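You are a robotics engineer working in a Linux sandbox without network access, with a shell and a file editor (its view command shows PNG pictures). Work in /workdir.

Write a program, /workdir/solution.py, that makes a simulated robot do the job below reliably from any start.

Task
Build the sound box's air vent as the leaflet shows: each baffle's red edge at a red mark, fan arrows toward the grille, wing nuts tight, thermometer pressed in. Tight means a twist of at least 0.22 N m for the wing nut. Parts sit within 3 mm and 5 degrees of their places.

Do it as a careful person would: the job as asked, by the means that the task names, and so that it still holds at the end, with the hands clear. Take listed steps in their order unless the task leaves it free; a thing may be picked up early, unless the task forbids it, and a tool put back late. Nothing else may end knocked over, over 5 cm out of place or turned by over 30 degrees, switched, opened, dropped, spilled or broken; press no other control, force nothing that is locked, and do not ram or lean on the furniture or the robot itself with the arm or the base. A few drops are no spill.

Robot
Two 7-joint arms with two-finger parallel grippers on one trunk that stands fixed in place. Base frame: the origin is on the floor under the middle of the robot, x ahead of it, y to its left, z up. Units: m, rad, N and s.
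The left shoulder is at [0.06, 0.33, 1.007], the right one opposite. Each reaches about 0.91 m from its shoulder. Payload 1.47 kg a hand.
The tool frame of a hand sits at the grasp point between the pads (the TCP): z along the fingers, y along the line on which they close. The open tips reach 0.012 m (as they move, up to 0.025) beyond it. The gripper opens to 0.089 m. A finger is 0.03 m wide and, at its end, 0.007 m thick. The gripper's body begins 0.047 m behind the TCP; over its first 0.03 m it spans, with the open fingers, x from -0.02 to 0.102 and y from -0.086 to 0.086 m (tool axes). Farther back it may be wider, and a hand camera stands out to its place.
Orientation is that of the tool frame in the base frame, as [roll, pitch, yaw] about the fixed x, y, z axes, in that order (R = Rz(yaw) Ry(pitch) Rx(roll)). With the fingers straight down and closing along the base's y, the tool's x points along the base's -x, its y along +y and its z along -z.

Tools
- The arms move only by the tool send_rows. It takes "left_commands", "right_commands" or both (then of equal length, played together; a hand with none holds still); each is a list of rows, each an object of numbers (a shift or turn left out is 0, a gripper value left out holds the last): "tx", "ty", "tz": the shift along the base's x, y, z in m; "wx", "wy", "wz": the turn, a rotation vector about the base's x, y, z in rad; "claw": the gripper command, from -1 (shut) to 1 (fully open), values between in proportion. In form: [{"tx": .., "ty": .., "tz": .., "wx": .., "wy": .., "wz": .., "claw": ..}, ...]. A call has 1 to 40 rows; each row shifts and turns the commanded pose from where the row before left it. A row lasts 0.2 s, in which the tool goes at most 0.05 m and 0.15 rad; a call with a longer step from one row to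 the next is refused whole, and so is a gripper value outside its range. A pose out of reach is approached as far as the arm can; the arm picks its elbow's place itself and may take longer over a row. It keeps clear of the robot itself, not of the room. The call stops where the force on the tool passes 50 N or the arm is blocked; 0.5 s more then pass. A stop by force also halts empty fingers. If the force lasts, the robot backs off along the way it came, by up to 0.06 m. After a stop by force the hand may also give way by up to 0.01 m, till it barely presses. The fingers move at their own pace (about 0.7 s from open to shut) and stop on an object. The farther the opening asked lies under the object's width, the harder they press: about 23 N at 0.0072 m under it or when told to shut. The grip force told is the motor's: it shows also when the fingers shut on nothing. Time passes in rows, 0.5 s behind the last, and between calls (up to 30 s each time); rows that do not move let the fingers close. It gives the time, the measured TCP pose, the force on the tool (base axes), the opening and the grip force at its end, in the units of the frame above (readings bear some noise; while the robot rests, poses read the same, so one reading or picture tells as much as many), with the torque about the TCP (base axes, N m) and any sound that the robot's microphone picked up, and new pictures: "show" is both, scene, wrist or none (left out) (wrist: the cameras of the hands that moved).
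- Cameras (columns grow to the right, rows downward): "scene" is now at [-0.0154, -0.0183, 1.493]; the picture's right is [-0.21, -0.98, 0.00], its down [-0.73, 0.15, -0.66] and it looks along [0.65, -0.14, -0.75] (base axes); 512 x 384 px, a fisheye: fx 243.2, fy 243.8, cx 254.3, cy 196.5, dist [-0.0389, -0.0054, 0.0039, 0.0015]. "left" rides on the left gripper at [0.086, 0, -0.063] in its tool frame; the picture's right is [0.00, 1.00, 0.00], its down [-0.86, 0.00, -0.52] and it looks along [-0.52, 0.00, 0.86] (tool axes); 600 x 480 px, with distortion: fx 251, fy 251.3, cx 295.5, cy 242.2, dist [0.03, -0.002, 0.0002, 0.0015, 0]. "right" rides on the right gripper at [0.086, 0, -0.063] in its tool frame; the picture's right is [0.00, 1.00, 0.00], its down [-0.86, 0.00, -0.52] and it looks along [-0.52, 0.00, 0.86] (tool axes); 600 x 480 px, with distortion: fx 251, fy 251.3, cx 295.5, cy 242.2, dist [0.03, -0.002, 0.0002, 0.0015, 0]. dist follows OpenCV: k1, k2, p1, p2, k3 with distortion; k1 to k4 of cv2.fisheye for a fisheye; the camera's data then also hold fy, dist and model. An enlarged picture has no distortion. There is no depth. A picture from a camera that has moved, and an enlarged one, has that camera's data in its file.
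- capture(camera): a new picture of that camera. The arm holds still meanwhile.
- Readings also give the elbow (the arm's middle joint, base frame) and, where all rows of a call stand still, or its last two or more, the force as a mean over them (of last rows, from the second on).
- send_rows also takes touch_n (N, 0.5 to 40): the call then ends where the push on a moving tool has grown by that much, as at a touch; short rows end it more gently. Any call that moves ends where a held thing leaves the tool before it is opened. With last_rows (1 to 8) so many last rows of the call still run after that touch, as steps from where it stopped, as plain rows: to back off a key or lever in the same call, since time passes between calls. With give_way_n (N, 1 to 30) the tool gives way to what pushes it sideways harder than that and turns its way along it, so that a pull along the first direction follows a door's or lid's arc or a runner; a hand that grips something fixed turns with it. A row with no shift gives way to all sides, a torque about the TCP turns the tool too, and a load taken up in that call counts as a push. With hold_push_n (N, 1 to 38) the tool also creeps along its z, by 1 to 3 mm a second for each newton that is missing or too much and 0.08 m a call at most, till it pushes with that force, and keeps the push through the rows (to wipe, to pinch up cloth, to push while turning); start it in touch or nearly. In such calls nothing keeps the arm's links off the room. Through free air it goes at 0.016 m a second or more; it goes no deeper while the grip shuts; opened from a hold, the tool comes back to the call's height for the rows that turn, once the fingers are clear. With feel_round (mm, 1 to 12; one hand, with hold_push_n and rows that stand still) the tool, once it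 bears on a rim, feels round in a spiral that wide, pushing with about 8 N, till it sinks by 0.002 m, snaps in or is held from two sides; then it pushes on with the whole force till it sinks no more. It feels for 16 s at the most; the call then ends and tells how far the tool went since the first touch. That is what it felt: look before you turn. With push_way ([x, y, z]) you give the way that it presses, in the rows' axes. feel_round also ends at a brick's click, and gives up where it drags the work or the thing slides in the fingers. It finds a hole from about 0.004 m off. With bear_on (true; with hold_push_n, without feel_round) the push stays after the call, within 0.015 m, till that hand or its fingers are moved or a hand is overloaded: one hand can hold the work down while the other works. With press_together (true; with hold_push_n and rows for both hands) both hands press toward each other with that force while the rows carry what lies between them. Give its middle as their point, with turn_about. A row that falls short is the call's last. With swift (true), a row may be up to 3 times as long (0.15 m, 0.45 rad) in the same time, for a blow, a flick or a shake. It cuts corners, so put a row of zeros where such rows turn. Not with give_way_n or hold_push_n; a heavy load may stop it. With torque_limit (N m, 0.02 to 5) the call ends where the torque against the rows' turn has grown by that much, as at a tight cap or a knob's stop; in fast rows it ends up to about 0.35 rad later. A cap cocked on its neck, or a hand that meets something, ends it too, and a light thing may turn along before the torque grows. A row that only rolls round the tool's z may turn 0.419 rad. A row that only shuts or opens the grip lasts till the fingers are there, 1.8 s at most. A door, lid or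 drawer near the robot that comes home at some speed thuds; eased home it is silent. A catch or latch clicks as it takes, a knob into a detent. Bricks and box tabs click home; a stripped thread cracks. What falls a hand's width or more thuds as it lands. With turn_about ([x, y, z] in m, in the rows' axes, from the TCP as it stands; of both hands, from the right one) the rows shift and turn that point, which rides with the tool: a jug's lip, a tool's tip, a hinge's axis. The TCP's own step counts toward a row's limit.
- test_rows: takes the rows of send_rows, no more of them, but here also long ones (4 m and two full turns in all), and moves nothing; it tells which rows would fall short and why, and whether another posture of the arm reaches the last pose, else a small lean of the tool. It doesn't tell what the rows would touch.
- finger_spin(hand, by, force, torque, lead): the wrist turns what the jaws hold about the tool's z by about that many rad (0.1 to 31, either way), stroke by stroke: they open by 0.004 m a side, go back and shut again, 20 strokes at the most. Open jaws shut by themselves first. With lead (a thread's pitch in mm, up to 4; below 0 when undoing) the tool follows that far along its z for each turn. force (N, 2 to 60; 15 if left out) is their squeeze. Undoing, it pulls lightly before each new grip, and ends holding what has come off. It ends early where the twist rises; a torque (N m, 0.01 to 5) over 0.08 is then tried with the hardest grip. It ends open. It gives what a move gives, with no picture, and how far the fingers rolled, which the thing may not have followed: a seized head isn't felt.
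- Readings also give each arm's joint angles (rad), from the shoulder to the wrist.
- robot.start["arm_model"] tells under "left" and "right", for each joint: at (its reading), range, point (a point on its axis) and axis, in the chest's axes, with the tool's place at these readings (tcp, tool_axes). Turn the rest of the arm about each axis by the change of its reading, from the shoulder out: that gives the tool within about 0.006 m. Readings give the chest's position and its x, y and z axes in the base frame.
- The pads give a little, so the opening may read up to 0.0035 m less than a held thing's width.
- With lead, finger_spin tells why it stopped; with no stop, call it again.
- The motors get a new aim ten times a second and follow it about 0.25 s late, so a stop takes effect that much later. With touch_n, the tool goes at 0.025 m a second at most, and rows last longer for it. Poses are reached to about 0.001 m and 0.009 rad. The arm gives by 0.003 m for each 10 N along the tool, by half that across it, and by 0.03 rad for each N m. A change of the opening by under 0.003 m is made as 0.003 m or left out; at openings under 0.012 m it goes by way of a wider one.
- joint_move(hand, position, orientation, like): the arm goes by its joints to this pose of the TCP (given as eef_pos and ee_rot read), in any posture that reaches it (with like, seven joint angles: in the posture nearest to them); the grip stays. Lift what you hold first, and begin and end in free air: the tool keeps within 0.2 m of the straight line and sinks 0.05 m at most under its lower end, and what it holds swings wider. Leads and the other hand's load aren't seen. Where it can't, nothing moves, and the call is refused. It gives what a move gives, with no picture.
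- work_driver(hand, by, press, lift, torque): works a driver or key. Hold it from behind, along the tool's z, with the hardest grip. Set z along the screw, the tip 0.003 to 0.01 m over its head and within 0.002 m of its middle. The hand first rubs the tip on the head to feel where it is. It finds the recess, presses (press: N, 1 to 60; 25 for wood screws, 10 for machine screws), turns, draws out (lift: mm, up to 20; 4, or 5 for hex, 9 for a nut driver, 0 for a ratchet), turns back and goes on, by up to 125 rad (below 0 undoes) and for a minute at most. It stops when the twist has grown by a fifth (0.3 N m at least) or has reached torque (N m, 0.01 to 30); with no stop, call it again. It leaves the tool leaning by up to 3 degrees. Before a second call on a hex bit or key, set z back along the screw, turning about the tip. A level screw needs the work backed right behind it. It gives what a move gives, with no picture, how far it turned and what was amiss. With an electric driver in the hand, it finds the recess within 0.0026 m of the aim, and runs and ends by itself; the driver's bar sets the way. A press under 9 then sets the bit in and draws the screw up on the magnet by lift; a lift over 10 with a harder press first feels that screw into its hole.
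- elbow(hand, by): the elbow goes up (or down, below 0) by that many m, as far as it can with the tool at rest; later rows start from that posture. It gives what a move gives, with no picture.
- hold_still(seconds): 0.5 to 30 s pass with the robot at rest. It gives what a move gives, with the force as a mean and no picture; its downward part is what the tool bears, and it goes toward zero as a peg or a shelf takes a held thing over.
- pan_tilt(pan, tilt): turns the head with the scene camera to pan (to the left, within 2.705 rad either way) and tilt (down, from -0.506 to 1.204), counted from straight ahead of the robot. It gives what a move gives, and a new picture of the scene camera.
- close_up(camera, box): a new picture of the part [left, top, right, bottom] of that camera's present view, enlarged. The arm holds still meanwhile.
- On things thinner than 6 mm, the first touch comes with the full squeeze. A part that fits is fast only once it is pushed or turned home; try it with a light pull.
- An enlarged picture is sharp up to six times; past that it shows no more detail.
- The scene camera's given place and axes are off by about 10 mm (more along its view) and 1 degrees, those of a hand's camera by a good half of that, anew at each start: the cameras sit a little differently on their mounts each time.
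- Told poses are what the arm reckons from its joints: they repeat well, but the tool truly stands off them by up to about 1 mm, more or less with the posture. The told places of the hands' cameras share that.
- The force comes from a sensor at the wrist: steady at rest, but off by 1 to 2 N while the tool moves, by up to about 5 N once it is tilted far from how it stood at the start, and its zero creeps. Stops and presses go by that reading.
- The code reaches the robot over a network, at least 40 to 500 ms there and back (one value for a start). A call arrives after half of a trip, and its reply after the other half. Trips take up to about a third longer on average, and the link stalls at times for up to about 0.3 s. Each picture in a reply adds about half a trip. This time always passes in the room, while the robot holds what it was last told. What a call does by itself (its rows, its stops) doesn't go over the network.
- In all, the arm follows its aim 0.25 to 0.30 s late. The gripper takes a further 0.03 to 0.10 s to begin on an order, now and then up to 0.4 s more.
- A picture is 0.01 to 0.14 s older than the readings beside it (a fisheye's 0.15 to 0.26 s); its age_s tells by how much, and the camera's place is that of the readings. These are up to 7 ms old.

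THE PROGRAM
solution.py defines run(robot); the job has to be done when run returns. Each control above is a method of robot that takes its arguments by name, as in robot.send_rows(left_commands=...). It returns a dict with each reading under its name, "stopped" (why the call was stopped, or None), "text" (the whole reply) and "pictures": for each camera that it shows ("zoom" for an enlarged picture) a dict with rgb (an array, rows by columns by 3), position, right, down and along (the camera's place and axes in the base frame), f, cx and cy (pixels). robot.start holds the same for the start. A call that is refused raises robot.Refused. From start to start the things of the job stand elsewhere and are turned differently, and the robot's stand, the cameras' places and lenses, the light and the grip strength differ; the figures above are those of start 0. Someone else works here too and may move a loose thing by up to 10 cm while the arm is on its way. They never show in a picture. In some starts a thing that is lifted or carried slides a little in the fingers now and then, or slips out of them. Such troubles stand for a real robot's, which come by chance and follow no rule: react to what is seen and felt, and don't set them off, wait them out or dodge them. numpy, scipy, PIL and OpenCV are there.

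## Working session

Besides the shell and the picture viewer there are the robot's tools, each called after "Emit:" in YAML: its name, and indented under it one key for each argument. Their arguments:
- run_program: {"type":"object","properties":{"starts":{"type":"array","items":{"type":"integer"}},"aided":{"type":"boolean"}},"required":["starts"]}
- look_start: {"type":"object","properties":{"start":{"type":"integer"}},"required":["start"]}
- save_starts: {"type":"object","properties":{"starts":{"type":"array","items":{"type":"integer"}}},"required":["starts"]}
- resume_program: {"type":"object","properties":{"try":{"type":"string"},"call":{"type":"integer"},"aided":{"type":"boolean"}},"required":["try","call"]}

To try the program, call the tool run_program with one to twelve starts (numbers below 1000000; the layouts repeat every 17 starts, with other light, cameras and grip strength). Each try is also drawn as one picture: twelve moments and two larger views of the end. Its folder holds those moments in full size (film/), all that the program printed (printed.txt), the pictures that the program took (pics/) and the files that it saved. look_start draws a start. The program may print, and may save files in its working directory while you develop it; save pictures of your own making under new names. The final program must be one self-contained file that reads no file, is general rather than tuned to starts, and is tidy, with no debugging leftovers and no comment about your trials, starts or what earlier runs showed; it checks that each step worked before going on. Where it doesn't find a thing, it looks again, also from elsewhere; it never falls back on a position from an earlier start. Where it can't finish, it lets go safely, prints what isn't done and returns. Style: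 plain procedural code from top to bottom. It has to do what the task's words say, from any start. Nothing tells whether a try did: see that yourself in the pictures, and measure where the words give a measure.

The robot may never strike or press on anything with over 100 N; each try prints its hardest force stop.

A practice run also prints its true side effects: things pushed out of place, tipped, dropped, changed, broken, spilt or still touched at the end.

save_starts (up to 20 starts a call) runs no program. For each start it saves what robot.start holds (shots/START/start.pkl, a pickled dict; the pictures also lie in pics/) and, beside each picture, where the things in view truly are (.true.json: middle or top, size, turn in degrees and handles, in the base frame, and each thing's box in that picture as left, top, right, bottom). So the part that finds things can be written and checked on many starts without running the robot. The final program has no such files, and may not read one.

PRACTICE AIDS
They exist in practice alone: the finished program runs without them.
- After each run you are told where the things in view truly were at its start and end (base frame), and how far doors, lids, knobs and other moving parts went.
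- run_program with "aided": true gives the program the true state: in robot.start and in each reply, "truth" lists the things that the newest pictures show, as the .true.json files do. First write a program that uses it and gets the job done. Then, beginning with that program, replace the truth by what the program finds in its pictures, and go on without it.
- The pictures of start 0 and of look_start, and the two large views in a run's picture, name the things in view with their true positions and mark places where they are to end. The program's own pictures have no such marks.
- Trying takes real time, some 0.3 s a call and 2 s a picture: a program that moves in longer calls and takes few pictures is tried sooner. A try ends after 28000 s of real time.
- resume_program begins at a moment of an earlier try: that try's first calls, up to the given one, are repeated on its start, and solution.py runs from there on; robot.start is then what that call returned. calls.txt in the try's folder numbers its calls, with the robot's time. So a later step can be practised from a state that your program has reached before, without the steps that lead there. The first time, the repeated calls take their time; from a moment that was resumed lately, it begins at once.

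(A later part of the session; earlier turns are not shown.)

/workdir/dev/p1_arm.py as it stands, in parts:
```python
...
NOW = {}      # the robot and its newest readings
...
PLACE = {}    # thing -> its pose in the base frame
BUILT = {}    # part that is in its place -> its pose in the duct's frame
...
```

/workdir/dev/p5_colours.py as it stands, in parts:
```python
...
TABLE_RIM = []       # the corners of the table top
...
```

```bash
cd /workdir; cat dev/x_log.py dev/x_resume.py tools/res.sh tools/lg.sh; cat /tmp/xr.py; cat tools/fake.py
```

```text
import warnings;warnings.filterwarnings('ignore','Gimbal')
import resource,pickle,os,sys,time as _time,copy as _copy,traceback
sys.path.insert(0,'/workdir/tools')
import lay as _lay
_LOGF=[];_TRUE={}
def log(*a):
    if not _LOGF: _LOGF.append(open('log.txt','a'))
    print('[%s %.0f]'%(NOW.get('_n'),NOW.get('time',0)),*a,file=_LOGF[0],flush=True)
def fmt(T): return '(%.1f %.1f %.1f | %.1f %.1f %.1f)'%(*(T[:3,3]*1e3),*Rotation.from_matrix(T[:3,:3]).as_euler('xyz',degrees=True))
def fst(e): return '(%.1f %.1f %.1f | %.1f %.1f %.1f)'%(*(e[:3]*1e3),*np.degrees(e[3:]))
_NAMES={'duct':'plywood duct','lid':'duct lid','baffle':'baffle board','filter':'dust filter','grille':'green grille','fan':'fan','wing nut':'wing nut','thermometer':'dial thermometer','nut holder':'wing nut holder'}
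_MID={'duct':.06,'lid':.0165,'wing nut':.0095,'thermometer':-.033,'nut holder':.03}
def terr(name,T):
    c=carry(T,np.array([[0,0,_MID.get(kind(name),0)]]))[0]
    L=[t for t in NOW.get('truth') or [] if t['name']==_NAMES.get(kind(name))]
    if not L: return ''
    t=min(L,key=lambda t:np.linalg.norm(c-t['centre']))
    return 'ERR(%.1f %.1f %.1f yaw %.0f tilt %.0f/%s)'%(*((c-t['centre'])*1e3),(heading(T[:,0])-t['yaw']+90)%180-90,np.degrees(np.arccos(np.clip(T[2,2],-1,1))),t['tilt'])
_STATE=('AIM','LENS','MOUNT','PLACE','BUILT','HELD','DOUBT','TABLE_COLOUR','TABLE_RIM')
def _state(skip=()): return dict({k:_copy.deepcopy(globals()[k]) for k in _STATE if k not in skip},now={k:v for k,v in NOW.items() if k not in('robot','pictures')},closed='lid' in BUILT and 'lid' not in PLACE)
def _keep(v):
    os.makedirs('views',exist_ok=True);v['n']=NOW['_n'];v['k']=NOW['_k']
    pickle.dump(dict(_state(('LENS',)),view=dict({k:x for k,x in v.items() if k!='rgb'},png=cv2.imencode('.png',v['rgb'])[1] if v['rgb'].shape[1]>1000 else None)),open('views/%03d.pkl'%NOW['_n'],'wb'));return v
_call=call
def call(control,**a):
    NOW['_n']=NOW.get('_n',0)+1
    NOW['_k']=NOW.get('_k',0)+(control=='close_up')
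    try: r=_call(control,**a)
    except Exception as e: log('REFUSED',control,e);raise
    h=a.get('hand') or ('left' if 'left_commands' in a else 'right' if 'right_commands' in a else None) or NOW.get('_h','right');NOW['_h']=h
    if control!='close_up':
        log('  .',control[:5],h[0],{k:v for k,v in a.items() if k not in('left_commands','right_commands','hand','position','orientation','like','seconds')} or '',fmt(tool(h)),'F',force(h).tolist(),'M',NOW[h+'_wrist_torque'],'w %.1f'%(opening(h)*1e3),'g',NOW[h+'_grasp_force'],'STOP '+str(r['stopped']).replace('; the commanded pose is now the measured one','') if r['stopped'] else '',r.get('heard') or '')
    return r
def _wrap(name,after):
    f=globals()[name]
    def g(*a,**k):
        t=_time.time();pre=_copy.copy(PLACE);r=f(*a,**k);after(r,pre,_time.time()-t,*a,**k);return r
    globals()[name]=g
def _who(): return [f.name for f in traceback.extract_stack() if f.name not in('g','<lambda>','_who','_fit')][-1]
def _fit(r,pre,t,name,T,views,steps):
    w=_who()
    if w not in('search','match'): log('fit',w,name,[(v['camera'][0],v.get('n')) for v in views],'share %.2f'%r[1],'d',fst(between(T,r[0])),terr(name,r[0]))
_wrap('fit',_fit);_wrap('match',lambda r,pre,t,name,T,views,*a:_fit(r,pre,t,name,T,views,0))
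_wrap('close_view',lambda r,*a:_keep(r));_wrap('head_view',lambda r,*a:_keep(r))
_wrap('follow',lambda r,pre,t,name,view,*a:r or log('FOLLOW',name,False))
_wrap('search',lambda r,pre,t,name,views,*a,**k:log('SEARCH',name,[v.get('n') for v in views],['%.2f'%m for _,m in r[:3]],fmt(r[0][0]),terr(name,r[0][0]),'%.1fs'%t))
_wrap('choose_route',lambda p,pre,t,*a:p and log('PLAN','HANDOVER'*bool(p.get('taker')),p['name'],p['hand'],'to',p['base'],'cost %.1f'%p['cost'],'grasp',fmt(p['grasp']),'%.1fs'%t))
_wrap('fit_mount',lambda r,pre,t,hand,views,p:log('MOUNT',hand,r,fst(between(inverse(views[0]['carrier'])@told_pose(views[0]),MOUNT[hand])),fmt(PLACE['duct']),terr('duct',PLACE['duct'])))
_wrap('lower',lambda r,pre,t,plan:log('LOWER',plan['name'],'%.1f'%(r*1e3)))
def _tinit(self,*a): Exception.__init__(self,*a);log('TROUBLE',*a);pickle.dump(dict(_state(('LENS',)),loc={k:v for k,v in sys._getframe(1).f_locals.items() if k not in('view','views')}),open('trouble_%d.pkl'%NOW.get('_n',0),'wb'))
Trouble.__init__=_tinit
def _step(k,f):
    def g(*a):
        log('STEP',k,f.__name__,a,'real %.0f cpu %.0f MB %d'%(_time.time()-_T0,_time.process_time(),resource.getrusage(0).ru_maxrss/1024));pickle.dump(_state(),open('step%d_%d.pkl'%(k,NOW.get('_n',0)),'wb'));return f(*a)
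    return g
_T0=_time.time()
STEPS=[(t,_step(k,f),a) for k,(t,f,a) in enumerate(STEPS)]

def _load(robot,f):
    S=pickle.load(open(f,'rb'));NOW.update(S.pop('now'));NOW.update(robot.start,robot=robot,_k=0)
    if S.pop('closed'): SHAPES['duct']=shape('closed duct')
    for k,x in S.items(): (globals()[k].update if isinstance(x,dict) else globals()[k].extend)(x)
#!/bin/bash
# res.sh RUN STEP [LAST]
cd /workdir; F=$(ls runs/$1/step$2_*.pkl | head -1); echo $F
cat > /tmp/xr.py <<EOT
def run(robot):
    _load(robot,'/workdir/$F')
    NOW["calibrated"]=True
    for t,f,a in STEPS[$2:$3]:
        if not persist(f,a): break
    stand_back()
EOT
tools/mk.sh dev/x_log.py dev/x_resume.py /tmp/xr.py
#!/bin/bash
# lg.sh RUN : short log
grep -v "  \. joint.*  $\|  \. hold\|fit follow.*('s'\|pan_t\|fit anchor" /workdir/runs/$1/log.txt | grep -v "  \. send_ . *(.*  $" | sed 's/stopped in row//; s/the force on the tool changed.*as the tool got/force/' | cut -c1-${2:-200}
def run(robot):
    _load(robot,'/workdir/runs/021_start2/step0_255.pkl')
    hand='right'
    for name,rims,tilts in (('grille',(90,),(-8,-16,-25)),('filter',(90,270),(0,-10)),('fan',(0,90,180,270),(0,))):
      _,h,d,_,wd=LEDGES[name]
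      for rim in rims:
        for tilt in tilts:
            T=PLACE[name]@(np.eye(4) if PLACE[name][2,0]>0 else turn('z',180.));PLACE[name]=T
            gs=combine(turn('x',rim),shift(h*MM,0,d*MM),turn('y',90.+tilt),pointing_down(np.array([90.,-90.])),shift(z=-fingertip(.01)))
            c=grasp_cost(hand,name,T,shift(x=.004)@gs,.024,APPROACH,LIFT);g=gs[np.argmin(c)]
            at,before,lifted=waypoints(T@g,APPROACH,LIFT);draw_clear(hand);jaws(hand,.024);go_near(hand,[before,at,lifted])
            follow(name,close_view(hand,around(name,.02)),10);at=PLACE[name]@g
            glide(hand,at@shift(z=-.03));glide(hand,at@shift(z=.005),.004,touch_n=4);z=tool(hand)[2,3]
            send(hand,[{'claw':-1.},STILL]);w=opening(hand)
            if w<.005: jaws(hand,.024)
            glide(hand,shift(z=.04)@AIM[hand],.005);log('RESULT',name,rim,tilt,z,w,opening(hand),'outer-inner z',np.round(np.diff(carry(at,np.array([[0,.01,0],[0,-.01,0]]))[np.argsort(np.linalg.norm(carry(g,np.array([[0,.01,0],[0,-.01,0]]))[:,1:],axis=1))][:,2]),4))
            if opening(hand)<.014: glide(hand,shift(z=-.003)@at,.004,touch_n=3);jaws(hand,.024)
            glide(hand,before)
            follow(name,close_view(hand,around(name,.02)),10)
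"""fake.py LAYOUTS: plays the job on a kinematic stand-in with perfect sight; reports planning troubles. JIT=seed moves things a bit."""
import sys,time,os;sys.path.insert(0,'tools')
from lay import *
G=load_all(globals())
class Fake:
    class Refused(Exception): pass
    def __init__(s):
        s.q={'left':np.array([0.677,-0.323,-0.265,2.133,-0.087,1.323,-2.695]),'right':np.array([1.098,-0.559,-0.431,2.129,-0.223,1.529,-2.407])}
        s.T={h:forward(h,s.q[h])[0][0] for h in HANDS};s.w={h:.0888 for h in HANDS};s.t=0;s.notes=[]
    def r(s):
        s.t+=2;d={'stopped':None,'time':s.t,'heard':'snap'}
        for h in HANDS: d.update({h+'_eef_pos':s.T[h][:3,3],h+'_ee_rot':Rotation.from_matrix(s.T[h][:3,:3]).as_euler('xyz'),h+'_joint angles':s.q[h],h+'_grip_width':s.w[h],h+'_contact_force':[0,0,0],h+'_wrist_torque':[0,0,1]})
        return d
    def hold_still(s,seconds): return s.r()
    def joint_move(s,hand,position,orientation,like):
        s.q[hand]=np.array(like);s.T[hand]=forward(hand,s.q[hand])[0][0];return s.r()
    def send_rows(s,left_commands=None,right_commands=None,**o):
        h='left' if left_commands else 'right'
        for row in left_commands or right_commands:
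            st=[row.get(k,0.) for k in ROW]
            if 'claw' in row: s.w[h]=(row['claw']+1)*.0444 or s.width
            if np.any(st):
                s.T[h]=nudge(s.T[h],st);Q=postures(h,s.T[h])
                if not len(Q): s.notes.append('OUT');continue
                d=np.abs(Q-s.q[h]).max(1)
                if d.min()>.6: s.notes.append('JUMP%.1f-%s'%(d.min(),sys._getframe(4).f_code.co_name))
                s.q[h]=Q[np.argmin(np.sum((Q-s.q[h])**2,1))]
        if o.get('touch_n')==3: s.T[h][2,3]+=.003
        return s.r()
def wrap(n,f): o=G[n];G[n]=lambda *a,**k:f(o,*a,**k)
def route(o,*a):
    p=o(*a);tl=lambda a:np.degrees(np.arccos(min(1,-a[2,2])))
    for q in (p,p.get('taker')) if p else ():
        if q: R.notes.append('%s%s%.0f/%.0f(%.1f)'%('>'*(q is not p),q['hand'][0],tl(q['from']@q['grasp']),tl(pose_of(q['base'])@q['seat']@q['grasp']),q['cost']))
    return p
def trav(o,*a):
    F.clear();o(*a)
    if F and (max(F)<1 or len(F)>16): R.notes.append('way%.1f@%d'%(max(F),np.argmax(F)))
def clos(o,p): R.width=p['width'];o(p)
def reach(o,*a): R.width=1e-4;R.notes.append('DRAG%.0f'%(1e3*np.linalg.norm(a[3])) if len(a)>3 else '');return o(*a)
F=[];wrap('freedom',lambda o,*a:F.append(o(*a)) or F[-1]);wrap('travel',trav);wrap('choose_route',route);wrap('close_on',clos);wrap('reach_for',reach)
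for n in ('close_view','sight_load','sight_duct'): G[n]=lambda *a,**k:None
G['follow']=lambda *a,**k:True
G['fit']=lambda n,T,*a:(T,1);G['caught']=lambda h:True
def thread(p): sight_stud(p);glide(p['hand'],hand_pose(p))
def down(p): h=p['hand'];roll(h,np.pi/2-wrist_angle(h));roll(h,-np.pi);glide(h,shift(z=-.005)@AIM[h]);roll(h,np.pi)
def look(n):
    DOUBT.pop(n,None);T=PLACE.pop(n);views_of(np.r_[T[:2,3],TABLE+.05],.1);PLACE[n]=T
G['find_thread']=thread;G['run_down']=down;G['look_for']=look
G['lower']=(lambda o:lambda p:o(p)*0)(G['lower'])
DROP=os.environ.get('DROP')
def drop(k,rng):
    n=(['filter','fan','grille']+[b for b in BAFFLES if b not in BUILT][:1]*4+[None])[k] if k<7 else None if k==7 else [b for b in NUTS if b not in BUILT][0] if k<10 else 'thermometer'
    while n:
        st=shift(z=PLATES[kind(n)][0]/2e3)@turn('y',rng.choice([90.,-90])) if k<7 else shift(z=.0068)@turn('x',112.) if k<10 else shift(z=.0216)@turn('x',72.7)
        p=PLACE[n][:2,3]+rng.uniform(0,.8)*(PLACE['duct'][:2,3]-PLACE[n][:2,3])+rng.normal(size=2)*.05
        T=shift(*p,TABLE)@turn('z',rng.uniform(0,360))@st;H=carry(T,shape(n)['hull']);H[:,2]=TABLE+.0045
        if clearance(H[None],0.,['table',n])[0]>0 and inside_table(H).min()>0: PLACE[n]=T;R.notes.append('[%.2f %.2f]'%tuple(p));return
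for s in map(int,sys.argv[1:]):
    for d in (PLACE,BUILT,HELD,NOW): d.clear()
    SHAPES.pop('duct',None);PLACE.update(places(G,truths(s)));D=PLACE['duct'];t=time.time();R=Fake();R.width=.015;NOW.update(R.r(),robot=R)
    for n,T in pickle.load(open('tools/seen.pkl','rb')).get(s,{}).items():
        if n in('thermometer','nut holder'): PLACE[n]=T
    if s==13: PLACE['wing nut 2']=shift(0,.11)@PLACE['wing nut 2']
    for h in HANDS: AIM[h]=tool(h);MOUNT[h]=pickle.load(open('runs/017_start2/end.pkl','rb'))['MOUNT'][h]
    x,y=D[:2,3];TABLE_RIM[:]=[[x-.29,y-.65,TABLE],[x-.29,y+.65,TABLE],[x+.4,y+.65,TABLE],[x+.4,y-.65,TABLE]];out=[]
    for h in HANDS: park(h)
    for k,(text,f,a) in enumerate([('',draw_duct_near,())]+STEPS,-1):
        R.notes=[];t1=time.time();home=dict(PLACE)
        if DROP and k>=0: drop(k,np.random.default_rng([int(DROP),s,k]))
        state=dict(PLACE)
        for again in (0,1) if DROP else (0,):
            try: f(*a);break
            except Trouble as e:
                pickle.dump(dict(PLACE=state,BUILT=dict(BUILT),TABLE_RIM=TABLE_RIM,now={k:v for k,v in NOW.items() if k!='robot'},closed='lid' in BUILT),open('/tmp/fail_%d_%d.pkl'%(s,k),'wb'))
                R.notes.append('FAIL '+str(e));HELD.clear();PLACE.update(home)
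        if R.notes: out.append('%d:'%k+' '.join(dict.fromkeys(R.notes))+(' %.0fs'%(time.time()-t1) if time.time()-t1>15 else ''))
    print(s,' | '.join(out),'%.0fs'%(time.time()-t),flush=True)
```

```bash
cd /workdir; cat dev/p2_shapes.py dev/p3_see.py
```

```text
# ---------------------------------------------------------------- the things' shapes, in mm

SLOTS = {"filter": -136, "fan": 108, "grille": 149}
RED_MARKS = ((-88, 1), (8, 1), (-40, -1), (56, -1))    # place along the duct and wall, in the leaflet's order
STUDS = (-187, 187)
THERMOMETER_HOLE = 80
PLATES = {"baffle": (18, 47), "filter": (14, 47), "grille": (6, 47), "fan": (25, 46)}    # thickness, half side
SHAPES = {}


def kind(name):
    return name.rstrip(" 0123456789")


def shape(name):
    """Solids, upright rods, edges (point, tangent, two normals) and patches (point, normal, area, colour)."""
    if kind(name) not in SHAPES:
        parts = {"solids": [], "screens": [], "rods": [], "edges": [], "patches": []}
        draw(kind(name), parts)
        made = {"solids": np.array(parts["solids"], float) * MM,
                "screens": np.array(parts["screens"], float).reshape(-1, 2, 3) * MM,
                "rods": np.array(parts["rods"], float).reshape(-1, 3) * MM,
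                "edges": np.array(parts["edges"], float) * ([MM] * 3 + [1] * 9),
                "patches": np.array(parts["patches"], float) * ([MM] * 3 + [1] * 3 + [MM * MM, 1])}
        made["hull"] = np.concatenate([box_outline(low, high) for low, high in made["solids"]])
        made["middle"] = (made["hull"].min(0) + made["hull"].max(0)) / 2
        made["radius"] = np.linalg.norm(made["hull"] - made["middle"], axis=1).max()
        SHAPES[kind(name)] = made
    return SHAPES[kind(name)]


def box_outline(low, high):
    return np.array(list(itertools.product(*[np.linspace(a, b, int((b - a) / 0.04) + 2) for a, b in zip(low, high)])))


def spread(low, high, pitch):
    count = max(1, int(round((high - low) / pitch)))
    return low + (np.arange(count) + 0.5) * (high - low) / count


def add_line(parts, a, b, normal, other=None, pitch=4.0, trim=0.5):
    a, b = np.array(a, float), np.array(b, float)
    for s in spread(trim, np.linalg.norm(b - a) - trim, pitch):
        parts["edges"].append(np.r_[a + s * unit(b - a), unit(b - a), normal, normal if other is None else other])


def add_ring(parts, x, z, radius, facing, rim, count=16):
    for a in spread(0, 2 * np.pi, 2 * np.pi / count):
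        out, face = np.array([np.cos(a), np.sin(a), 0]), facing * UP
        parts["edges"].append(np.r_[[x, 0, z] + radius * out, np.cross(UP, out), face, out if rim else face])


def add_patch(parts, low, high, normal, colour, pitch=8.0):
    grid = list(itertools.product(*[spread(min(a, b), max(a, b), pitch) for a, b in zip(low, high)]))
    area = np.prod([abs(b - a) for a, b in zip(low, high) if a != b]) / len(grid)
    parts["patches"] += [np.r_[p, normal, area, list(COLOURS).index(colour)] for p in grid]


def add_box(parts, low, high, colour=None, trim=3.0, pitch=4.0, solid=True):
    """A box that hides what is behind it; with a colour, its faces count too."""
    ends, axes = np.array([low, high], float), np.eye(3)
    parts["screens"].append(ends)
    if solid:
        parts["solids"].append(ends)
    for i, j, k in ((0, 1, 2), (1, 2, 0), (2, 0, 1)):
        length = ends[1, k] - ends[0, k]
        for s, t in itertools.product((0, 1), (0, 1)):
            a = ends[0].copy()
            a[i], a[j] = ends[s, i], ends[t, j]
            if length > 3 * trim:
                add_line(parts, a, a + length * axes[k], (2 * s - 1) * axes[i], (2 * t - 1) * axes[j], pitch, trim)
        for s in (0, 1) if colour else ():
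            face = ends.copy()
            face[:, k] = ends[s, k]
            add_patch(parts, face[0], face[1], (2 * s - 1) * axes[k], colour, 2.5 * pitch)


def add_plate(parts, thick, half, colour, corner=3.0):
    """The rim of a square plate with round corners; x is its normal."""
    t, (X, Y, Z) = thick / 2, np.eye(3)
    parts["screens"] += [[[-t, -a, -b], [t, a, b]] for a, b in ((half, half - corner), (half - corner, half))]
    for out, along in ((Y, Z), (Z, -Y), (-Y, -Z), (-Z, Y)):
        a, b = half * (out - along), half * (out + along)
        add_patch(parts, a - t * X, b + t * X, out, colour, 4.0 + thick / 8)
        for s in (1, -1):
            add_line(parts, a + s * t * X, b + s * t * X, out, s * X, 3.0, corner + 1)
        for angle in spread(0, np.pi / 2, np.pi / 8):
            n = [np.cos(angle + d) * out + np.sin(angle + d) * along for d in (0, -np.pi / 16, np.pi / 16)]
            p = (half - corner) * (out + along) + corner * n[0]
            add_line(parts, p - t * X, p + t * X, 0.5 * n[1], 0.5 * n[2], (thick - 2) / 5, 1.0)


def add_frame(parts, x, half, window, colour, filling):
    """Both faces of a square frame."""
    X = np.eye(3)[0]
    for s, e in itertools.product((1, -1), (1, -1)):
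        add_patch(parts, [s * x, -half, e * window], [s * x, half, e * half], s * X, colour)
        add_patch(parts, [s * x, e * window, -window], [s * x, e * half, window], s * X, colour)
        if filling:
            add_patch(parts, [s * x, 0, -window], [s * x, e * window, window], s * X, filling, 12.0)
            add_line(parts, [s * x, -window, e * window], [s * x, window, e * window], s * X)
            add_line(parts, [s * x, e * window, -window], [s * x, e * window, window], s * X)


def add_rod(parts, low, high, radius, colour):
    parts["rods"].append([low, high, radius])
    parts["solids"].append([[-radius, -radius, low], [radius, radius, high]])
    for a, z in itertools.product(spread(0, 2 * np.pi, np.pi / 6), spread(low, high, 5.0)) if colour else ():
        out = np.array([np.cos(a), np.sin(a), 0])
        area = radius * np.pi / 6 * (high - low) / len(spread(low, high, 5.0))
        parts["patches"].append(np.r_[radius * out + z * UP, out, area, list(COLOURS).index(colour)])


def draw(what, parts):
    """The duct's x points to its outlet and its y to its near wall; a baffle's y to its red edge."""
    X, Y, Z = np.eye(3)
    if what == "duct":
        parts["solids"].append([[-197, -57, 0], [197, 57, 9]])
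        for s in (1, -1):
            wall, bar = sorted((48 * s, 57 * s)), sorted((177 * s, 197 * s))
            blocks = [[[-197, wall[0], 0], [197, wall[1], 105]], [[bar[0], -48, 93], [bar[1], 48, 105]]]
            parts["screens"] += blocks
            parts["solids"] += blocks + [[[187 * s - 3, -3, 105], [187 * s + 3, 3, 120]],
                                         [[-150, 45 * s - 3, 9], [159, 45 * s + 3, 103]]]
            add_line(parts, [-197, 57 * s, 105], [197, 57 * s, 105], Z, pitch=6)
            add_line(parts, [-177, 48 * s, 105], [177, 48 * s, 105], Z, pitch=8)
            add_line(parts, [197 * s, -57, 105], [197 * s, 57, 105], Z)
            add_line(parts, [177 * s, -48, 105], [177 * s, 48, 105], Z, pitch=6)
            for e in (1, -1):
                add_line(parts, [197 * e, 57 * s, 0], [197 * e, 57 * s, 105], 0.5 * e * X, 0.5 * s * Y, 6, 3)
            add_patch(parts, [-197, 57 * s, 0], [197, 57 * s, 105], s * Y, "wood", 18)
            add_patch(parts, [-197, 48 * s, 105], [197, 57 * s, 105], Z, "wood", 16)
            add_patch(parts, [177 * s, -48, 105], [197 * s, 48, 105], Z, "wood", 16)
        for x, s in RED_MARKS:
            add_patch(parts, [x - 10, 48 * s, 105], [x + 10, 57 * s, 105], Z, "red", 5)
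            for e in (10, -10):
                add_line(parts, [x + e, 48 * s, 105], [x + e, 57 * s, 105], Z, pitch=1.2, trim=1)
    elif what in ("lid", "closed duct"):
        top = 9 if what == "lid" else 114
        add_box(parts, [-35, -9, top], [35, 9, top + 24], trim=99)
        add_box(parts, [-197, -57, 0], [197, 57, top], trim=999)
        add_patch(parts, [-197, -57, top], [197, 57, top], Z, "wood", 12)
        add_ring(parts, THERMOMETER_HOLE, top, 5.15, 1, False, 24)
        for s in (1, -1):
            add_line(parts, [-197, 57 * s, top], [197, 57 * s, top], Z, pitch=5, trim=3)
            add_line(parts, [197 * s, -57, top], [197 * s, 57, top], Z, trim=3)
            if what == "lid":
                add_ring(parts, 187 * s, top, 3.65, 1, False)
            else:
                add_patch(parts, [-197, 57 * s, 0], [197, 57 * s, top], s * Y, "wood", 18)
    elif what == "stud":
        add_rod(parts, -5.5, -1, 3.0, "steel")
        add_ring(parts, 0, 0, 2.0, 1, False, 24)
    elif what == "baffle":
        parts["solids"] += [[[-3, -47, -47], [3, 47, 47]], [[-9, -39.5, -43], [9, 5.5, 43]]]
        add_plate(parts, 6, 47, "wood")
        parts["patches"] = [np.r_[p[:7], list(COLOURS).index("red")] if abs(p[2]) > 46.9 and 8.5 < p[1] < 43.8 else p
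                            for p in parts["patches"]]
        parts["screens"].append([[-9, -39.5, -43], [9, 5.5, 43]])
        for s, e in itertools.product((1, -1), (1, -1)):
            add_patch(parts, [9 * s, -39.5, 0], [9 * s, 5.5, 43 * e], s * X, "black", 11)
            add_patch(parts, [3 * s, -39.5, 43 * e], [9 * s, 5.5, 43 * e], e * Z, "black")
            add_patch(parts, [3 * s, 8.5, 38 * e], [3 * s, 43.8, 47 * e], s * X, "red")
            add_line(parts, [3 * s, 8.5, 38 * e], [3 * s, 38.5, 38 * e], s * X)
            y = 26.15 + 17.65 * s
            add_line(parts, [-3, y, 47 * e], [3, y, 47 * e], e * Z, pitch=0.8, trim=1)
    elif what in ("filter", "grille"):
        t = PLATES[what][0] / 2
        colour, filling = ("white", "blue") if what == "filter" else ("green", None)
        parts["solids"].append([[-t, -47, -47], [t, 47, 47]])
        add_plate(parts, 2 * t, 47, colour)
        add_frame(parts, t, 47, 38, colour, filling)
    elif what == "fan":
        parts["solids"].append([[-12.5, -46, -46], [12.5, 46, 46]])
        add_plate(parts, 25, 46, "black", 4.0)
        add_frame(parts, 12.5, 46, 30, "black", None)
    elif what == "wing nut":
        add_rod(parts, 0, 10, 6.0, None)
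        parts["solids"] = [[[-7, -7, 0], [7, 7, 10]], [[-19, -1.5, 6], [19, 1.5, 18]]]
        add_ring(parts, 0, 10, 6.0, 1, False, 24)
        add_ring(parts, 0, 10, 3.25, 1, False)
        for a in spread(0, 2 * np.pi, np.pi / 6):
            x, y = 4.6 * np.cos(a), 4.6 * np.sin(a)
            add_patch(parts, [x - 1.3, y - 1.3, 10], [x + 1.3, y + 1.3, 10], Z, "steel")
        for s, e in itertools.product((1, -1), (1.5, -1.5)):
            wing = np.array([[x * s, e, z] for x, z in ((6, 10.6), (12, 19), (17.3, 19), (19.3, 15.5), (18.7, 11), (7.5, 1.8))])
            for a, b in zip(wing, wing[1:]):
                out = s * unit(np.cross(b - a, Y))
                add_line(parts, a, b, out if out[2] > 0.5 else 0.5 * out, e * Y, 0.7 if out[2] > 0.9 else 1.5)
            add_patch(parts, [11 * s, 0, 19], [18 * s, e, 19], Z, "steel", 2.0)
            for x, z in ((7, 5), (9.5, 8), (12, 11)):
                add_patch(parts, [x * s, e, z], [(x + 5.5) * s, e, z + 6], unit(e * Y), "steel", 3.0)
    elif what == "thermometer":
        add_rod(parts, -6, 6, 21.0, "steel")
        add_rod(parts, -10, -6, 9.5, "black")
        add_rod(parts, -14, -10, 5.3, "black")
        add_rod(parts, -69, -18, 1.75, "steel")
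        add_ring(parts, 0, 5.6, 20.8, 1, True, 40)
        add_ring(parts, 0, -5.6, 20.8, -1, True, 40)
        add_ring(parts, 0, -10, 9.4, -1, True, 16)
        add_ring(parts, 0, -18, 3.4, -1, True, 12)
        parts["screens"] += [[[-a, -b, -5], [a, b, 5]] for a, b in ((20, 5), (17.5, 11), (14.6, 14.6), (11, 17.5), (5, 20))]
        for x, y, s in itertools.product(spread(-21, 21, 5), spread(-21, 21, 5), (1, -1)):
            colour = "black" if s < 0 and np.hypot(x, y) < 9.5 else "steel"
            if np.hypot(x, y) < 20.5:
                add_patch(parts, [x - 2.6, y - 2.6, 6 * s], [x + 2.6, y + 2.6, 6 * s], s * Z, colour)
    elif what == "rack":
        add_box(parts, [-100, -60, 0], [100, 60, 22], "brown", 5)
    elif what == "nut holder":
        add_box(parts, [-90, -30, 0], [90, 30, 60], "brown", 5)
    elif what == "leaflet":
        add_box(parts, [-210, -148, -20], [210, 148, 0], trim=999)
        add_patch(parts, [-210, -148, 0], [210, 148, 0], Z, "white", 16)
        for s in (1, -1):
            add_line(parts, [-210, 148 * s, 0], [210, 148 * s, 0], Z, pitch=12)
            add_line(parts, [210 * s, -148, 0], [210 * s, 148, 0], Z, pitch=12)


# ---------------------------------------------------------------- pictures

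def told_pose(picture):
    T = shift(*picture["position"])
    T[:3, :3] = Rotation.from_matrix(np.array([picture["right"], picture["down"], picture["along"]]).T).as_matrix()
    return T


def eye(view):
    return view["carrier"] @ MOUNT[view["camera"]]


def project(view, points):
    local = carry(inverse(eye(view)), points)
    return view["f"] * local[..., :2] / np.maximum(local[..., 2:], 1e-3) + [view["cx"], view["cy"]]


def arms_now():
    return {hand: (tool(hand), opening(hand), joints(hand)) for hand in HANDS}


def close_view(camera, points):
    """An enlarged picture of the space that the points take up."""
    lens = LENS[camera]
    size, centre = np.array(lens["rgb"].shape[1::-1]), np.array([lens["cx"], lens["cy"]])
    if camera in HANDS:
        spots = project(dict(lens, camera=camera, carrier=tool(camera)), points)
    else:
        rays = unit(carry(inverse(told_pose(lens) @ MOUNT[camera]), points))
        spots = centre + lens["f"] * unit(rays[:, :2]) * np.arccos(rays[:, 2:])
    spots = np.clip(spots, 0, size)
    half = np.minimum(np.maximum(np.ptp(spots, axis=0) / 2, 40), size / 2)
    middle = np.clip((spots.min(0) + spots.max(0)) / 2, half, size - half)
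    picture = call("close_up", camera=camera, box=[int(v) for v in np.r_[middle - half, middle + half]])["pictures"]["zoom"]
    return dict(picture, camera=camera, carrier=tool(camera) if camera in HANDS else told_pose(picture), arms=arms_now())


def head_view():
    """The whole work place in one sharp picture, put together from enlarged ones."""
    lens = LENS["scene"] = call("pan_tilt", pan=-0.12, tilt=0.85)["pictures"]["scene"]
    f, cx, cy = 900.0, 850.0, 400.0
    rgb = np.zeros((1020, 1700, 3), np.uint8)
    for row, column in itertools.product((0, 1), (0, -1, 1)):
        angles = np.array([0.48 * column - 0.25, 0.42 * row - 0.40, 0.48 * column + 0.25, 0.42 * row + 0.08])
        box = lens["f"] * angles + [lens["cx"], lens["cy"]] * 2
        piece = call("close_up", camera="scene", box=[int(v) for v in box])["pictures"]["zoom"]
        k = f / piece["f"]
        onto = np.array([[k, 0, cx - k * piece["cx"]], [0, k, cy - k * piece["cy"]]])
        covered = cv2.warpAffine(np.ones(piece["rgb"].shape[:2], np.float32), onto, rgb.shape[1::-1]) > 0.999
        laid = cv2.warpAffine(piece["rgb"], onto, rgb.shape[1::-1])
        filled = rgb.any(2)
        both = covered & filled
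        exposure = np.median((rgb[both] + 0.5) / (laid[both] + 0.5), 0) if both.any() else 1.0
        rgb[covered & ~filled] = np.clip(laid[covered & ~filled] * exposure, 1, 255)
    return {"rgb": rgb, "f": f, "cx": cx, "cy": cy, "camera": "scene", "carrier": told_pose(piece), "arms": arms_now()}


def around(name, margin, T=None):
    """The corners of a thing's bounding box, grown by a margin."""
    hull = shape(name)["hull"]
    corners = np.array(list(itertools.product(*zip(hull.min(0) - margin, hull.max(0) + margin))))
    return carry(PLACE[name] if T is None else T, corners)


def square(point, half):
    return point + half * np.array([[1, 0, 0], [-1, 0, 0], [0, 1, 0], [0, -1, 0]])


def middle_of(name):
    return carry(PLACE[name], shape(name)["middle"][None])[0]


def aim_camera(hand, target, distance, side=0.0, lean=0.0, toward=0.0):
    """Takes the hand to where its camera looks down on a point, with the camera near one side of the hand."""
    outward = heading(target - shoulder(hand))
    options = list(itertools.product((0, -40, 40, -80, 80), (0, 12, 24, 36, 48), (0, -25, 25, -60, 60), (1, 1.2, 1.5)))
    options.sort(key=lambda o: abs(o[0] - toward) / 4 + abs(o[1] - lean) + abs(o[2]) + 60 * o[3])
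    for bearing, slant, roll, scale in options:
        T = (shift(*target) @ turn("z", outward + bearing) @ turn("y", -slant)
             @ pointing_down(side + roll - bearing - 90) @ shift(z=-distance * scale) @ turn("x", -12.0)
             @ inverse(MOUNT[hand]))
        found = posture_for(hand, [T], joints(hand)) if stretch_needed(hand, T) < STRETCH - 0.01 else None
        if found and strain(found[0]) < 1.2 and clearance(*arm_balls(hand, found[0]))[0] > 0.04:
            try:
                return travel(hand, found[0])
            except Trouble:
                continue
    raise Trouble("the %s hand finds no place to look from" % hand)
```

```bash
cd /workdir; export OMP_NUM_THREADS=1; (timeout 570 python3 tools/fake.py 0 1 2 3 4 5 6 7 8 > /tmp/fa.txt 2>&1 &) ; timeout 570 python3 tools/fake.py 9 10 11 12 13 14 15 16 > /tmp/fb.txt 2>&1; sleep 5; cat /tmp/fa.txt /tmp/fb.txt
```

```text
0 0:r15/15(0.7) | 1:r15/15(0.4) | 2:r15/15(0.9) | 3:r5/5(0.7) | 4:l30/30(2.2) | 5:l35/35(2.7) | 6:l20/20(0.9) | 7:r10/10(0.4) | 8:r20/20(1.2) r0/0(0.4) | 9:r30/30(1.4) l0/0(0.5) | 10:r33/40(1.5)  18s
1 0:r0/0(0.7) | 1:r5/5(0.4) JUMP2.2-bring | 2:r5/5(0.8) | 3:r0/0(0.3) | 4:r5/5(0.5) | 5:r20/20(0.6) | 6:l0/0(0.3) | 7:r0/0(0.2) | 8:r0/0(0.4) | 9:r0/0(0.5) | 10:r23/50(1.5)  16s
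2 0:r0/0(0.7) | 1:r15/15(1.3) | 2:r20/20(1.8) JUMP1.1-close_on | 3:l25/25(0.9) | 4:l15/15(0.8) | 5:l15/15(0.5) | 6:l5/5(0.5) | 7:r5/5(0.2) | 8:r0/0(0.4) | 9:r0/0(0.8) l0/0(0.4) | 10:r19/70(2.4)  16s
3 0:r0/0(0.7) | 1:r0/0(0.3) | 2:r5/5(0.8) | 3:r5/5(0.6) | 4:r10/10(0.9) | 5:r20/20(1.0) | 6:l15/15(0.5) JUMP0.6-close_on | 7:r5/5(0.3) JUMP0.6-close_on JUMP0.7-draw_clear | 8:r0/0(0.4) | 9:r0/0(0.4) | 10:r22/60(2.5)  13s
4 0:r0/0(0.7) | 1:r20/20(0.6) | 2:r30/30(1.3) | 3:l10/10(0.6) | 4:l5/5(0.4) | 5:l5/5(0.3) | 6:l0/0(0.3) | 7:l0/0(0.2) | 8:r0/0(0.4) | 9:r0/0(0.9) l0/0(0.4) | 10:r20/13(2.0) l33/40(1.4)  20s
5 0:r15/15(0.7) | 1:r25/25(0.9) | 2:r30/30(1.4) | 3:l25/25(2.4) | 4:l15/15(1.0) | 5:l20/20(0.8) | 6:l10/10(0.3) | 7:l20/20(0.7) | 8:r0/0(0.5) | 9:r0/0(0.8) l0/0(0.3) | 10:r33/40(1.8)  11s
6 0:r5/5(0.7) | 1:r25/25(0.7) | 2:r30/30(1.4) JUMP0.7-draw_clear | 3:l30/30(2.1) | 4:l20/20(1.1) | 5:l20/20(1.0) JUMP0.7-bring | 6:l10/10(0.4) JUMP1.2-draw_clear | 7:l20/20(0.7) | 8:r0/0(0.5) | 9:DRAG90 r0/0(0.7) l0/0(0.3) | 10:r43/30(2.1)  14s
7 0:r0/0(0.7) | 1:r0/0(1.2) | 2:r10/10(0.9) | 3:r10/10(0.5) | 4:r5/5(0.6) | 5:r15/15(0.4) | 6:l15/15(0.5) | 7:r0/0(0.2) | 8:r0/0(0.4) | 9:r0/0(1.0) | 10:r9/10(0.3)  13s
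8 0:r0/0(0.7) | 1:r0/0(0.3) | 2:r5/5(0.8) JUMP0.9-close_on | 3:r20/20(1.5) | 4:l20/20(0.9) | 5:l20/20(1.0) | 6:l10/10(0.4) | 7:r0/0(0.2) | 8:r0/0(0.4) | 9:r0/0(0.4) | 10:r34/9(2.5) l33/40(1.4)  23s
sol:371: UserWarning: Gimbal lock detected. Setting third angle to zero since it is not possible to uniquely determine all angles.
sol:107: UserWarning: Gimbal lock detected. Setting third angle to zero since it is not possible to uniquely determine all angles.
9 0:r15/15(0.7) | 1:r30/30(1.5) | 2:r40/40(2.3) | 3:l0/90(10.2) >r55/35(3.5) 37s | 4:l10/10(1.8) | 5:l20/20(0.7) | 6:l15/15(0.4) | 7:l20/20(1.0) | 8:r0/0(0.7) | 9:r20/20(1.0) l0/0(0.3) | 10:r17/9(1.7) r33/40(1.4)  56s
10 0:r0/0(0.7) | 1:r0/0(0.3) | 2:r0/0(0.7) | 3:r10/10(0.7) | 4:l0/0(0.3) | 5:l10/10(0.4) | 6:l5/5(0.4) | 7:r0/0(0.2) | 8:r0/0(0.4) | 9:r0/0(0.4) | 10:r25/50(1.7)  14s
11 0:r0/0(0.7) | 1:r10/10(0.3) | 2:r10/10(0.8) | 3:r0/0(0.8) | 4:l15/15(0.9) | 5:l15/15(0.9) | 6:l5/5(0.3) | 7:r0/0(0.2) | 8:r0/0(0.4) | 9:r0/0(0.8) | 10:r17/9(1.9) r43/30(1.5)  23s
12 0:r0/0(0.7) | 1:r15/15(0.5) | 2:r15/15(1.1) JUMP0.8-close_on | 3:l20/20(1.4) | 4:l15/15(0.7) | 5:l20/20(0.6) | 6:l5/5(0.3) | 7:r0/0(0.2) | 8:r0/0(0.4) | 9:r0/0(0.8) l0/0(0.4) | 10:r17/9(2.2) l33/40(1.4)  19s
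13 0:r0/0(0.7) | 1:r5/5(0.3) | 2:r5/5(0.8) | 3:r10/10(1.2) | 4:l20/20(1.3) | 5:r20/20(0.9) | 6:l20/20(0.6) | 7:r0/0(0.2) | 8:r0/0(0.3) | 9:r0/0(0.6) | 10:r19/70(2.6)  13s
14 0:r25/25(1.2) | 1:r0/0(0.3) | 2:r0/0(0.7) | 3:l5/5(0.3) | 4:l10/10(0.4) | 5:l15/15(0.8) | 6:l20/20(1.0) | 7:r5/5(0.2) | 8:r10/10(0.8) l0/0(0.4) | 9:r0/0(0.3) | 10:r50/49(5.1) r23/50(1.5)  19s
15 0:r0/0(0.7) | 1:r0/0(0.3) | 2:r5/5(0.8) | 3:r5/5(0.5) | 4:r5/5(0.9) | 5:l20/20(1.0) JUMP1.3-close_on | 6:l5/5(0.3) JUMP0.7-close_on | 7:r0/0(0.3) | 8:r0/0(0.4) | 9:r0/0(0.4) | 10:r34/40(1.7)  13s
16 0:r0/0(0.8) | 1:r0/0(0.3) | 2:r0/0(0.8) | 3:r0/0(0.3) | 4:l20/20(0.8) | 5:r0/0(0.8) | 6:l5/5(0.4) | 7:r5/5(0.3) JUMP0.9-close_on | 8:r0/0(0.4) | 9:r0/0(0.4) | 10:r33/40(1.5)  14s
```

```bash
cd /workdir; export OMP_NUM_THREADS=1; cat tools/lay.py; cat tools/top.py; grep -h "PLAN" runs/015_start6/log.txt runs/014_start6/log.txt runs/016_start9/log.txt | cut -c1-150
```

```text
import json,pickle,glob,numpy as np
def load_src(*files):
    G={}
    exec(compile(''.join(open('/workdir/dev/'+f).read() for f in files),'sol','exec'),G)
    return G
def truths(s):
    T={}
    def add(t):
        for k in T:
            if k[0]==t['name'] and np.linalg.norm(np.subtract(k[1],t['centre']))<0.01: return
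        T[(t['name'],tuple(t['centre']))]=t
    for c in ['scene','right','left']:
        for t in json.load(open(f'/workdir/shots/{s}/pics/000_{c}.true.json'))['things']: add(t)
    return list(T.values())
def places(G,tr):
    shift,turn,TABLE=G['shift'],G['turn'],G['TABLE'];P={}
    def get(n): return [t for t in tr if t['name']==n]
    for d in get('plywood duct'): P['duct']=shift(*d['centre'][:2],TABLE)@turn('z',d['yaw']+180)
    for d in get('duct lid'): P['lid']=shift(*d['centre'][:2],d['foot_top_z'][0])@turn('z',d['yaw']+180)
    for i,d in enumerate(sorted(get('baffle board'),key=lambda t:t['centre'][1])): P['baffle %d'%(i+1)]=shift(*d['centre'])@turn('z',d['yaw'])
    for n,m in (('dust filter','filter'),('green grille','grille'),('fan','fan')):
        for d in get(n): P[m]=shift(*d['centre'])@turn('z',d['yaw']+180)
    for n,m in (('baffle holder','rack 1'),('fan holder','rack 2'),('wing nut holder','nut holder')):
        for d in get(n): P[m]=shift(*d['centre'][:2],TABLE)@turn('z',d['yaw'])
    if 'rack 2' not in P and 'grille' in P: P['rack 2']=P['grille']@turn('z',180)@shift(.005,0,-.051)
    for i,d in enumerate(sorted(get('wing nut'),key=lambda t:-t['centre'][1])): P['wing nut %d'%(i+1)]=shift(*d['centre'][:2],d['foot_top_z'][0])@turn('z',d['yaw'])
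    if 'nut holder' not in P and 'wing nut 1' in P: P['nut holder']=P['wing nut 1']@turn('z',-90)@shift(.06,0,-.06)
    if 'nut holder' in P:
        for i,x in enumerate((-.06,-.005)): P.setdefault('wing nut %d'%(i+1),P['nut holder']@shift(x,0,.06)@turn('z',90))
    for d in get('dial thermometer'):
        P['thermometer']=shift(*d['centre'])@turn('z',d['yaw'])@turn('x',d['tilt'])@shift(z=.033)
    for d in get('leaflet'): P['leaflet']=shift(*d['centre'])@turn('z',d['yaw']%180-180)@turn('x',63.)
    if 'leaflet' not in P and 'duct' in P: P['leaflet']=shift(P['duct'][0,3]+.23,P['duct'][1,3]+.05,.863)@turn('z',-90)@turn('x',63.)
    return P
import cv2
def overlay(G,view,things,size=None,crop=None):
    im=view['rgb'][:,:,::-1].copy();K=2;im=cv2.resize(im,None,fx=K,fy=K,interpolation=cv2.INTER_CUBIC);allu=[]
    for n,T in things:
        p,nr,at,w,sg=G['matches'](n,T,view,1.2)
        if not len(p): continue
        u=G['project'](view,G['carry'](T,p));hit=(w>.25)&(abs(at-(u*nr).sum(1))<2*sg);allu.append(u)
        for a,h in zip((u+.5)*K-.5,hit): cv2.circle(im,tuple(int(x) for x in a*16),28,(0,255,0) if h else (255,0,255),-1,cv2.LINE_AA,4)
    if crop and allu:
        u=np.concatenate(allu[:1])*K;c=(u.min(0)+u.max(0))/2;r=int(np.ptp(u,axis=0).max()/2*crop)+10
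        im=cv2.getRectSubPix(im,(int(2.5*r),2*r),tuple(float(x) for x in c))
    return cv2.resize(im,(size,size*4//5),interpolation=cv2.INTER_AREA) if size else im
def grid(ims,cols,out='pics/m.png'):
    ims=ims+[ims[0]*0]*(-len(ims)%cols)
    cv2.imwrite(out,np.vstack([np.hstack(ims[i:i+cols]) for i in range(0,len(ims),cols)]))
def load_cal(G,s):
    L=pickle.load(open(f'/workdir/runs/007_start{s}/cal.pkl','rb'));G['MOUNT'].update(L['mount']);G['PLACE'].clear();G['PLACE'].update(L['place']);return L['views']
def load_all(g):
    G=load_src(*[f.split('/')[-1] for f in sorted(glob.glob('/workdir/dev/p*.py'))]);g.update({k:v for k,v in G.items() if not k.startswith('__')});return G
def load_state(G,f):
    S=pickle.load(open(glob.glob(f if f[0]=='/' else '/workdir/runs/'+f)[0],'rb'));v=S.pop('view',None) or S.pop('loc',None)
    G['NOW'].update(S.pop('now'));G['SHAPES'].pop('duct',None)
    if S.pop('closed'): G['SHAPES']['duct']=G['shape']('closed duct')
    for k,x in S.items():
        G[k].clear();(G[k].update if isinstance(x,dict) else G[k].extend)(x)
    return v
def load_view(G,run,n):
    d=glob.glob(f'/workdir/runs/{run}')[0];v=load_state(G,f'{d}/views/{n:03d}.pkl')
    if v['png'] is None:
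        k=v.get('k') or sum('close_up' in l for l in open(d+'/calls.txt').readlines()[:n])
        F=sorted(glob.glob(d+'/pics/*_zoom.png'),key=lambda f:int(f.split('/')[-1].split('_')[0]))
        last=pickle.load(open(max(glob.glob(d+'/views/*'),key=lambda f:int(f.split('/')[-1][:-4])),'rb'))['view'].get('k',len(F))
        v['rgb']=cv2.imread(F[k-1+len(F)-last])[:,:,::-1].copy()
    else: v['rgb']=cv2.imdecode(v['png'],1)
    return v
def label(im,t):
    cv2.putText(im,t,(3,14),0,.5,(0,255,255),1,cv2.LINE_AA);return im
class Refused(Exception): pass
"""top.py pkl... : top views of states"""
import sys;sys.path.insert(0,'tools')
from lay import *
G=load_all(globals());ims=[]
for f in sys.argv[1:]:
    load_state(G,f);im=np.full((400,700,3),255,np.uint8);px=lambda P:np.c_[350-P[:,1]*450,400-(P[:,0]-.2)*450].astype(np.int32)
    cv2.polylines(im,[px(np.array(TABLE_RIM))],True,(200,100,0))
    for n,T in PLACE.items():
        H=px(carry(T,shape(n)['hull']));cv2.polylines(im,[cv2.convexHull(H)],True,(0,0,0));cv2.putText(im,n,tuple(int(x) for x in H.mean(0)),0,.35,(0,0,255))
    ims.append(label(im,f))
grid(ims,min(2,len(ims)))
[69 147] PLAN filter right to duct cost 0.6 grasp (-0.0 -1.6 50.8 | 180.0 -15.0 90.0) 0.5s
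[94 196] PLAN fan right to duct cost 0.7 grasp (0.0 2.5 38.4 | 180.0 -25.0 -90.0) 0.1s
[118 240] PLAN grille right to duct cost 1.2 grasp (0.0 2.5 50.4 | 180.0 -25.0 -90.0) 0.4s
[187 340] PLAN grille right to duct cost 1.2 grasp (-0.0 -2.5 50.4 | 180.0 -25.0 90.0) 0.2s
[210 382] PLAN baffle 1 left to duct cost 2.1 grasp (-0.0 -12.0 39.2 | 180.0 30.0 90.0) 0.4s
[235 435] PLAN baffle 2 left to duct cost 1.1 grasp (-0.0 -12.9 39.6 | 180.0 20.0 90.0) 0.8s
[268 500] PLAN baffle 4 left to duct cost 1.0 grasp (-0.0 -17.1 39.6 | 180.0 -20.0 90.0) 0.3s
[292 547] PLAN baffle 3 left to duct cost 0.4 grasp (-0.0 -16.0 39.9 | 180.0 -10.0 90.0) 0.1s
[315 590] PLAN lid left to duct cost 0.8 grasp (8.6 -0.0 40.1 | 180.0 -20.0 180.0) 0.1s
[339 630] PLAN wing nut 2 right to duct cost 0.7 grasp (-0.0 -0.0 36.5 | 180.0 0.0 180.0) 0.2s
[417 765] PLAN wing nut 2 right to duct cost 0.6 grasp (-0.0 -0.0 36.5 | 180.0 0.0 180.0) 0.3s
[497 922] PLAN wing nut 1 right to None cost 0.9 grasp (8.4 -0.0 37.4 | 180.0 -20.0 180.0) 0.5s
[517 958] PLAN wing nut 1 left to duct cost 0.3 grasp (0.0 0.0 36.5 | 180.0 0.0 0.0) 0.1s
[647 1172] PLAN wing nut 1 left to duct cost 0.2 grasp (-0.0 -0.0 36.5 | 180.0 0.0 180.0) 0.1s
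[714 1281] PLAN wing nut 1 left to duct cost 0.2 grasp (-0.0 -0.0 36.5 | 180.0 0.0 180.0) 0.1s
[765 1374] PLAN wing nut 1 left to duct cost 0.2 grasp (0.0 0.0 36.5 | 180.0 0.0 0.0) 0.1s
[79 180] PLAN filter right to duct cost 0.6 grasp (0.0 1.6 50.8 | 180.0 -15.0 -90.0) 0.5s
[105 248] PLAN fan right to duct cost 1.5 grasp (0.0 3.0 38.2 | 180.0 -30.0 -90.0) 0.5s
[130 318] PLAN grille right to duct cost 2.1 grasp (-0.0 -3.9 49.6 | 180.0 -40.0 90.0) 0.3s
[184 444] PLAN grille right to duct cost 0.6 grasp (-0.0 -1.0 50.9 | 180.0 -10.0 90.0) 0.3s
```

```bash
cd /workdir; export OMP_NUM_THREADS=1; python3 - <<'E'
s=open('tools/fake.py').read()
s=s.replace("        state=dict(PLACE)\n","        state=dict(PLACE)\n        pickle.dump(dict(PLACE=state,BUILT=dict(BUILT),TABLE_RIM=TABLE_RIM,now={k:v for k,v in NOW.items() if k!='robot'},closed='lid' in BUILT),open('/tmp/st_%d_%d.pkl'%(s,k),'wb'))\n")
s=s.replace("import sys,time,os;","import warnings;warnings.filterwarnings('ignore','Gimbal')\nimport sys,time,os;")
open('tools/fake.py','w').write(s)
E
python3 tools/fake.py 6 & python3 tools/fake.py 9; wait; python3 tools/top.py /tmp/st_6_9.pkl /tmp/st_9_3.pkl
```

```text
6 0:r5/5(0.7) | 1:r25/25(0.7) | 2:r30/30(1.4) JUMP0.7-draw_clear | 3:l30/30(2.1) | 4:l20/20(1.1) | 5:l20/20(1.0) JUMP0.7-bring | 6:l10/10(0.4) JUMP1.2-draw_clear | 7:l20/20(0.7) | 8:r0/0(0.5) | 9:DRAG90 r0/0(0.7) l0/0(0.3) | 10:r43/30(2.1)  16s
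9 0:r15/15(0.7) | 1:r30/30(1.5) | 2:r40/40(2.3) | 3:l0/90(10.2) >r55/35(3.5) 34s | 4:l10/10(1.8) | 5:l20/20(0.7) | 6:l15/15(0.4) | 7:l20/20(1.0) | 8:r0/0(0.7) | 9:r20/20(1.0) l0/0(0.3) | 10:r17/9(1.7) r33/40(1.4)  51s
```

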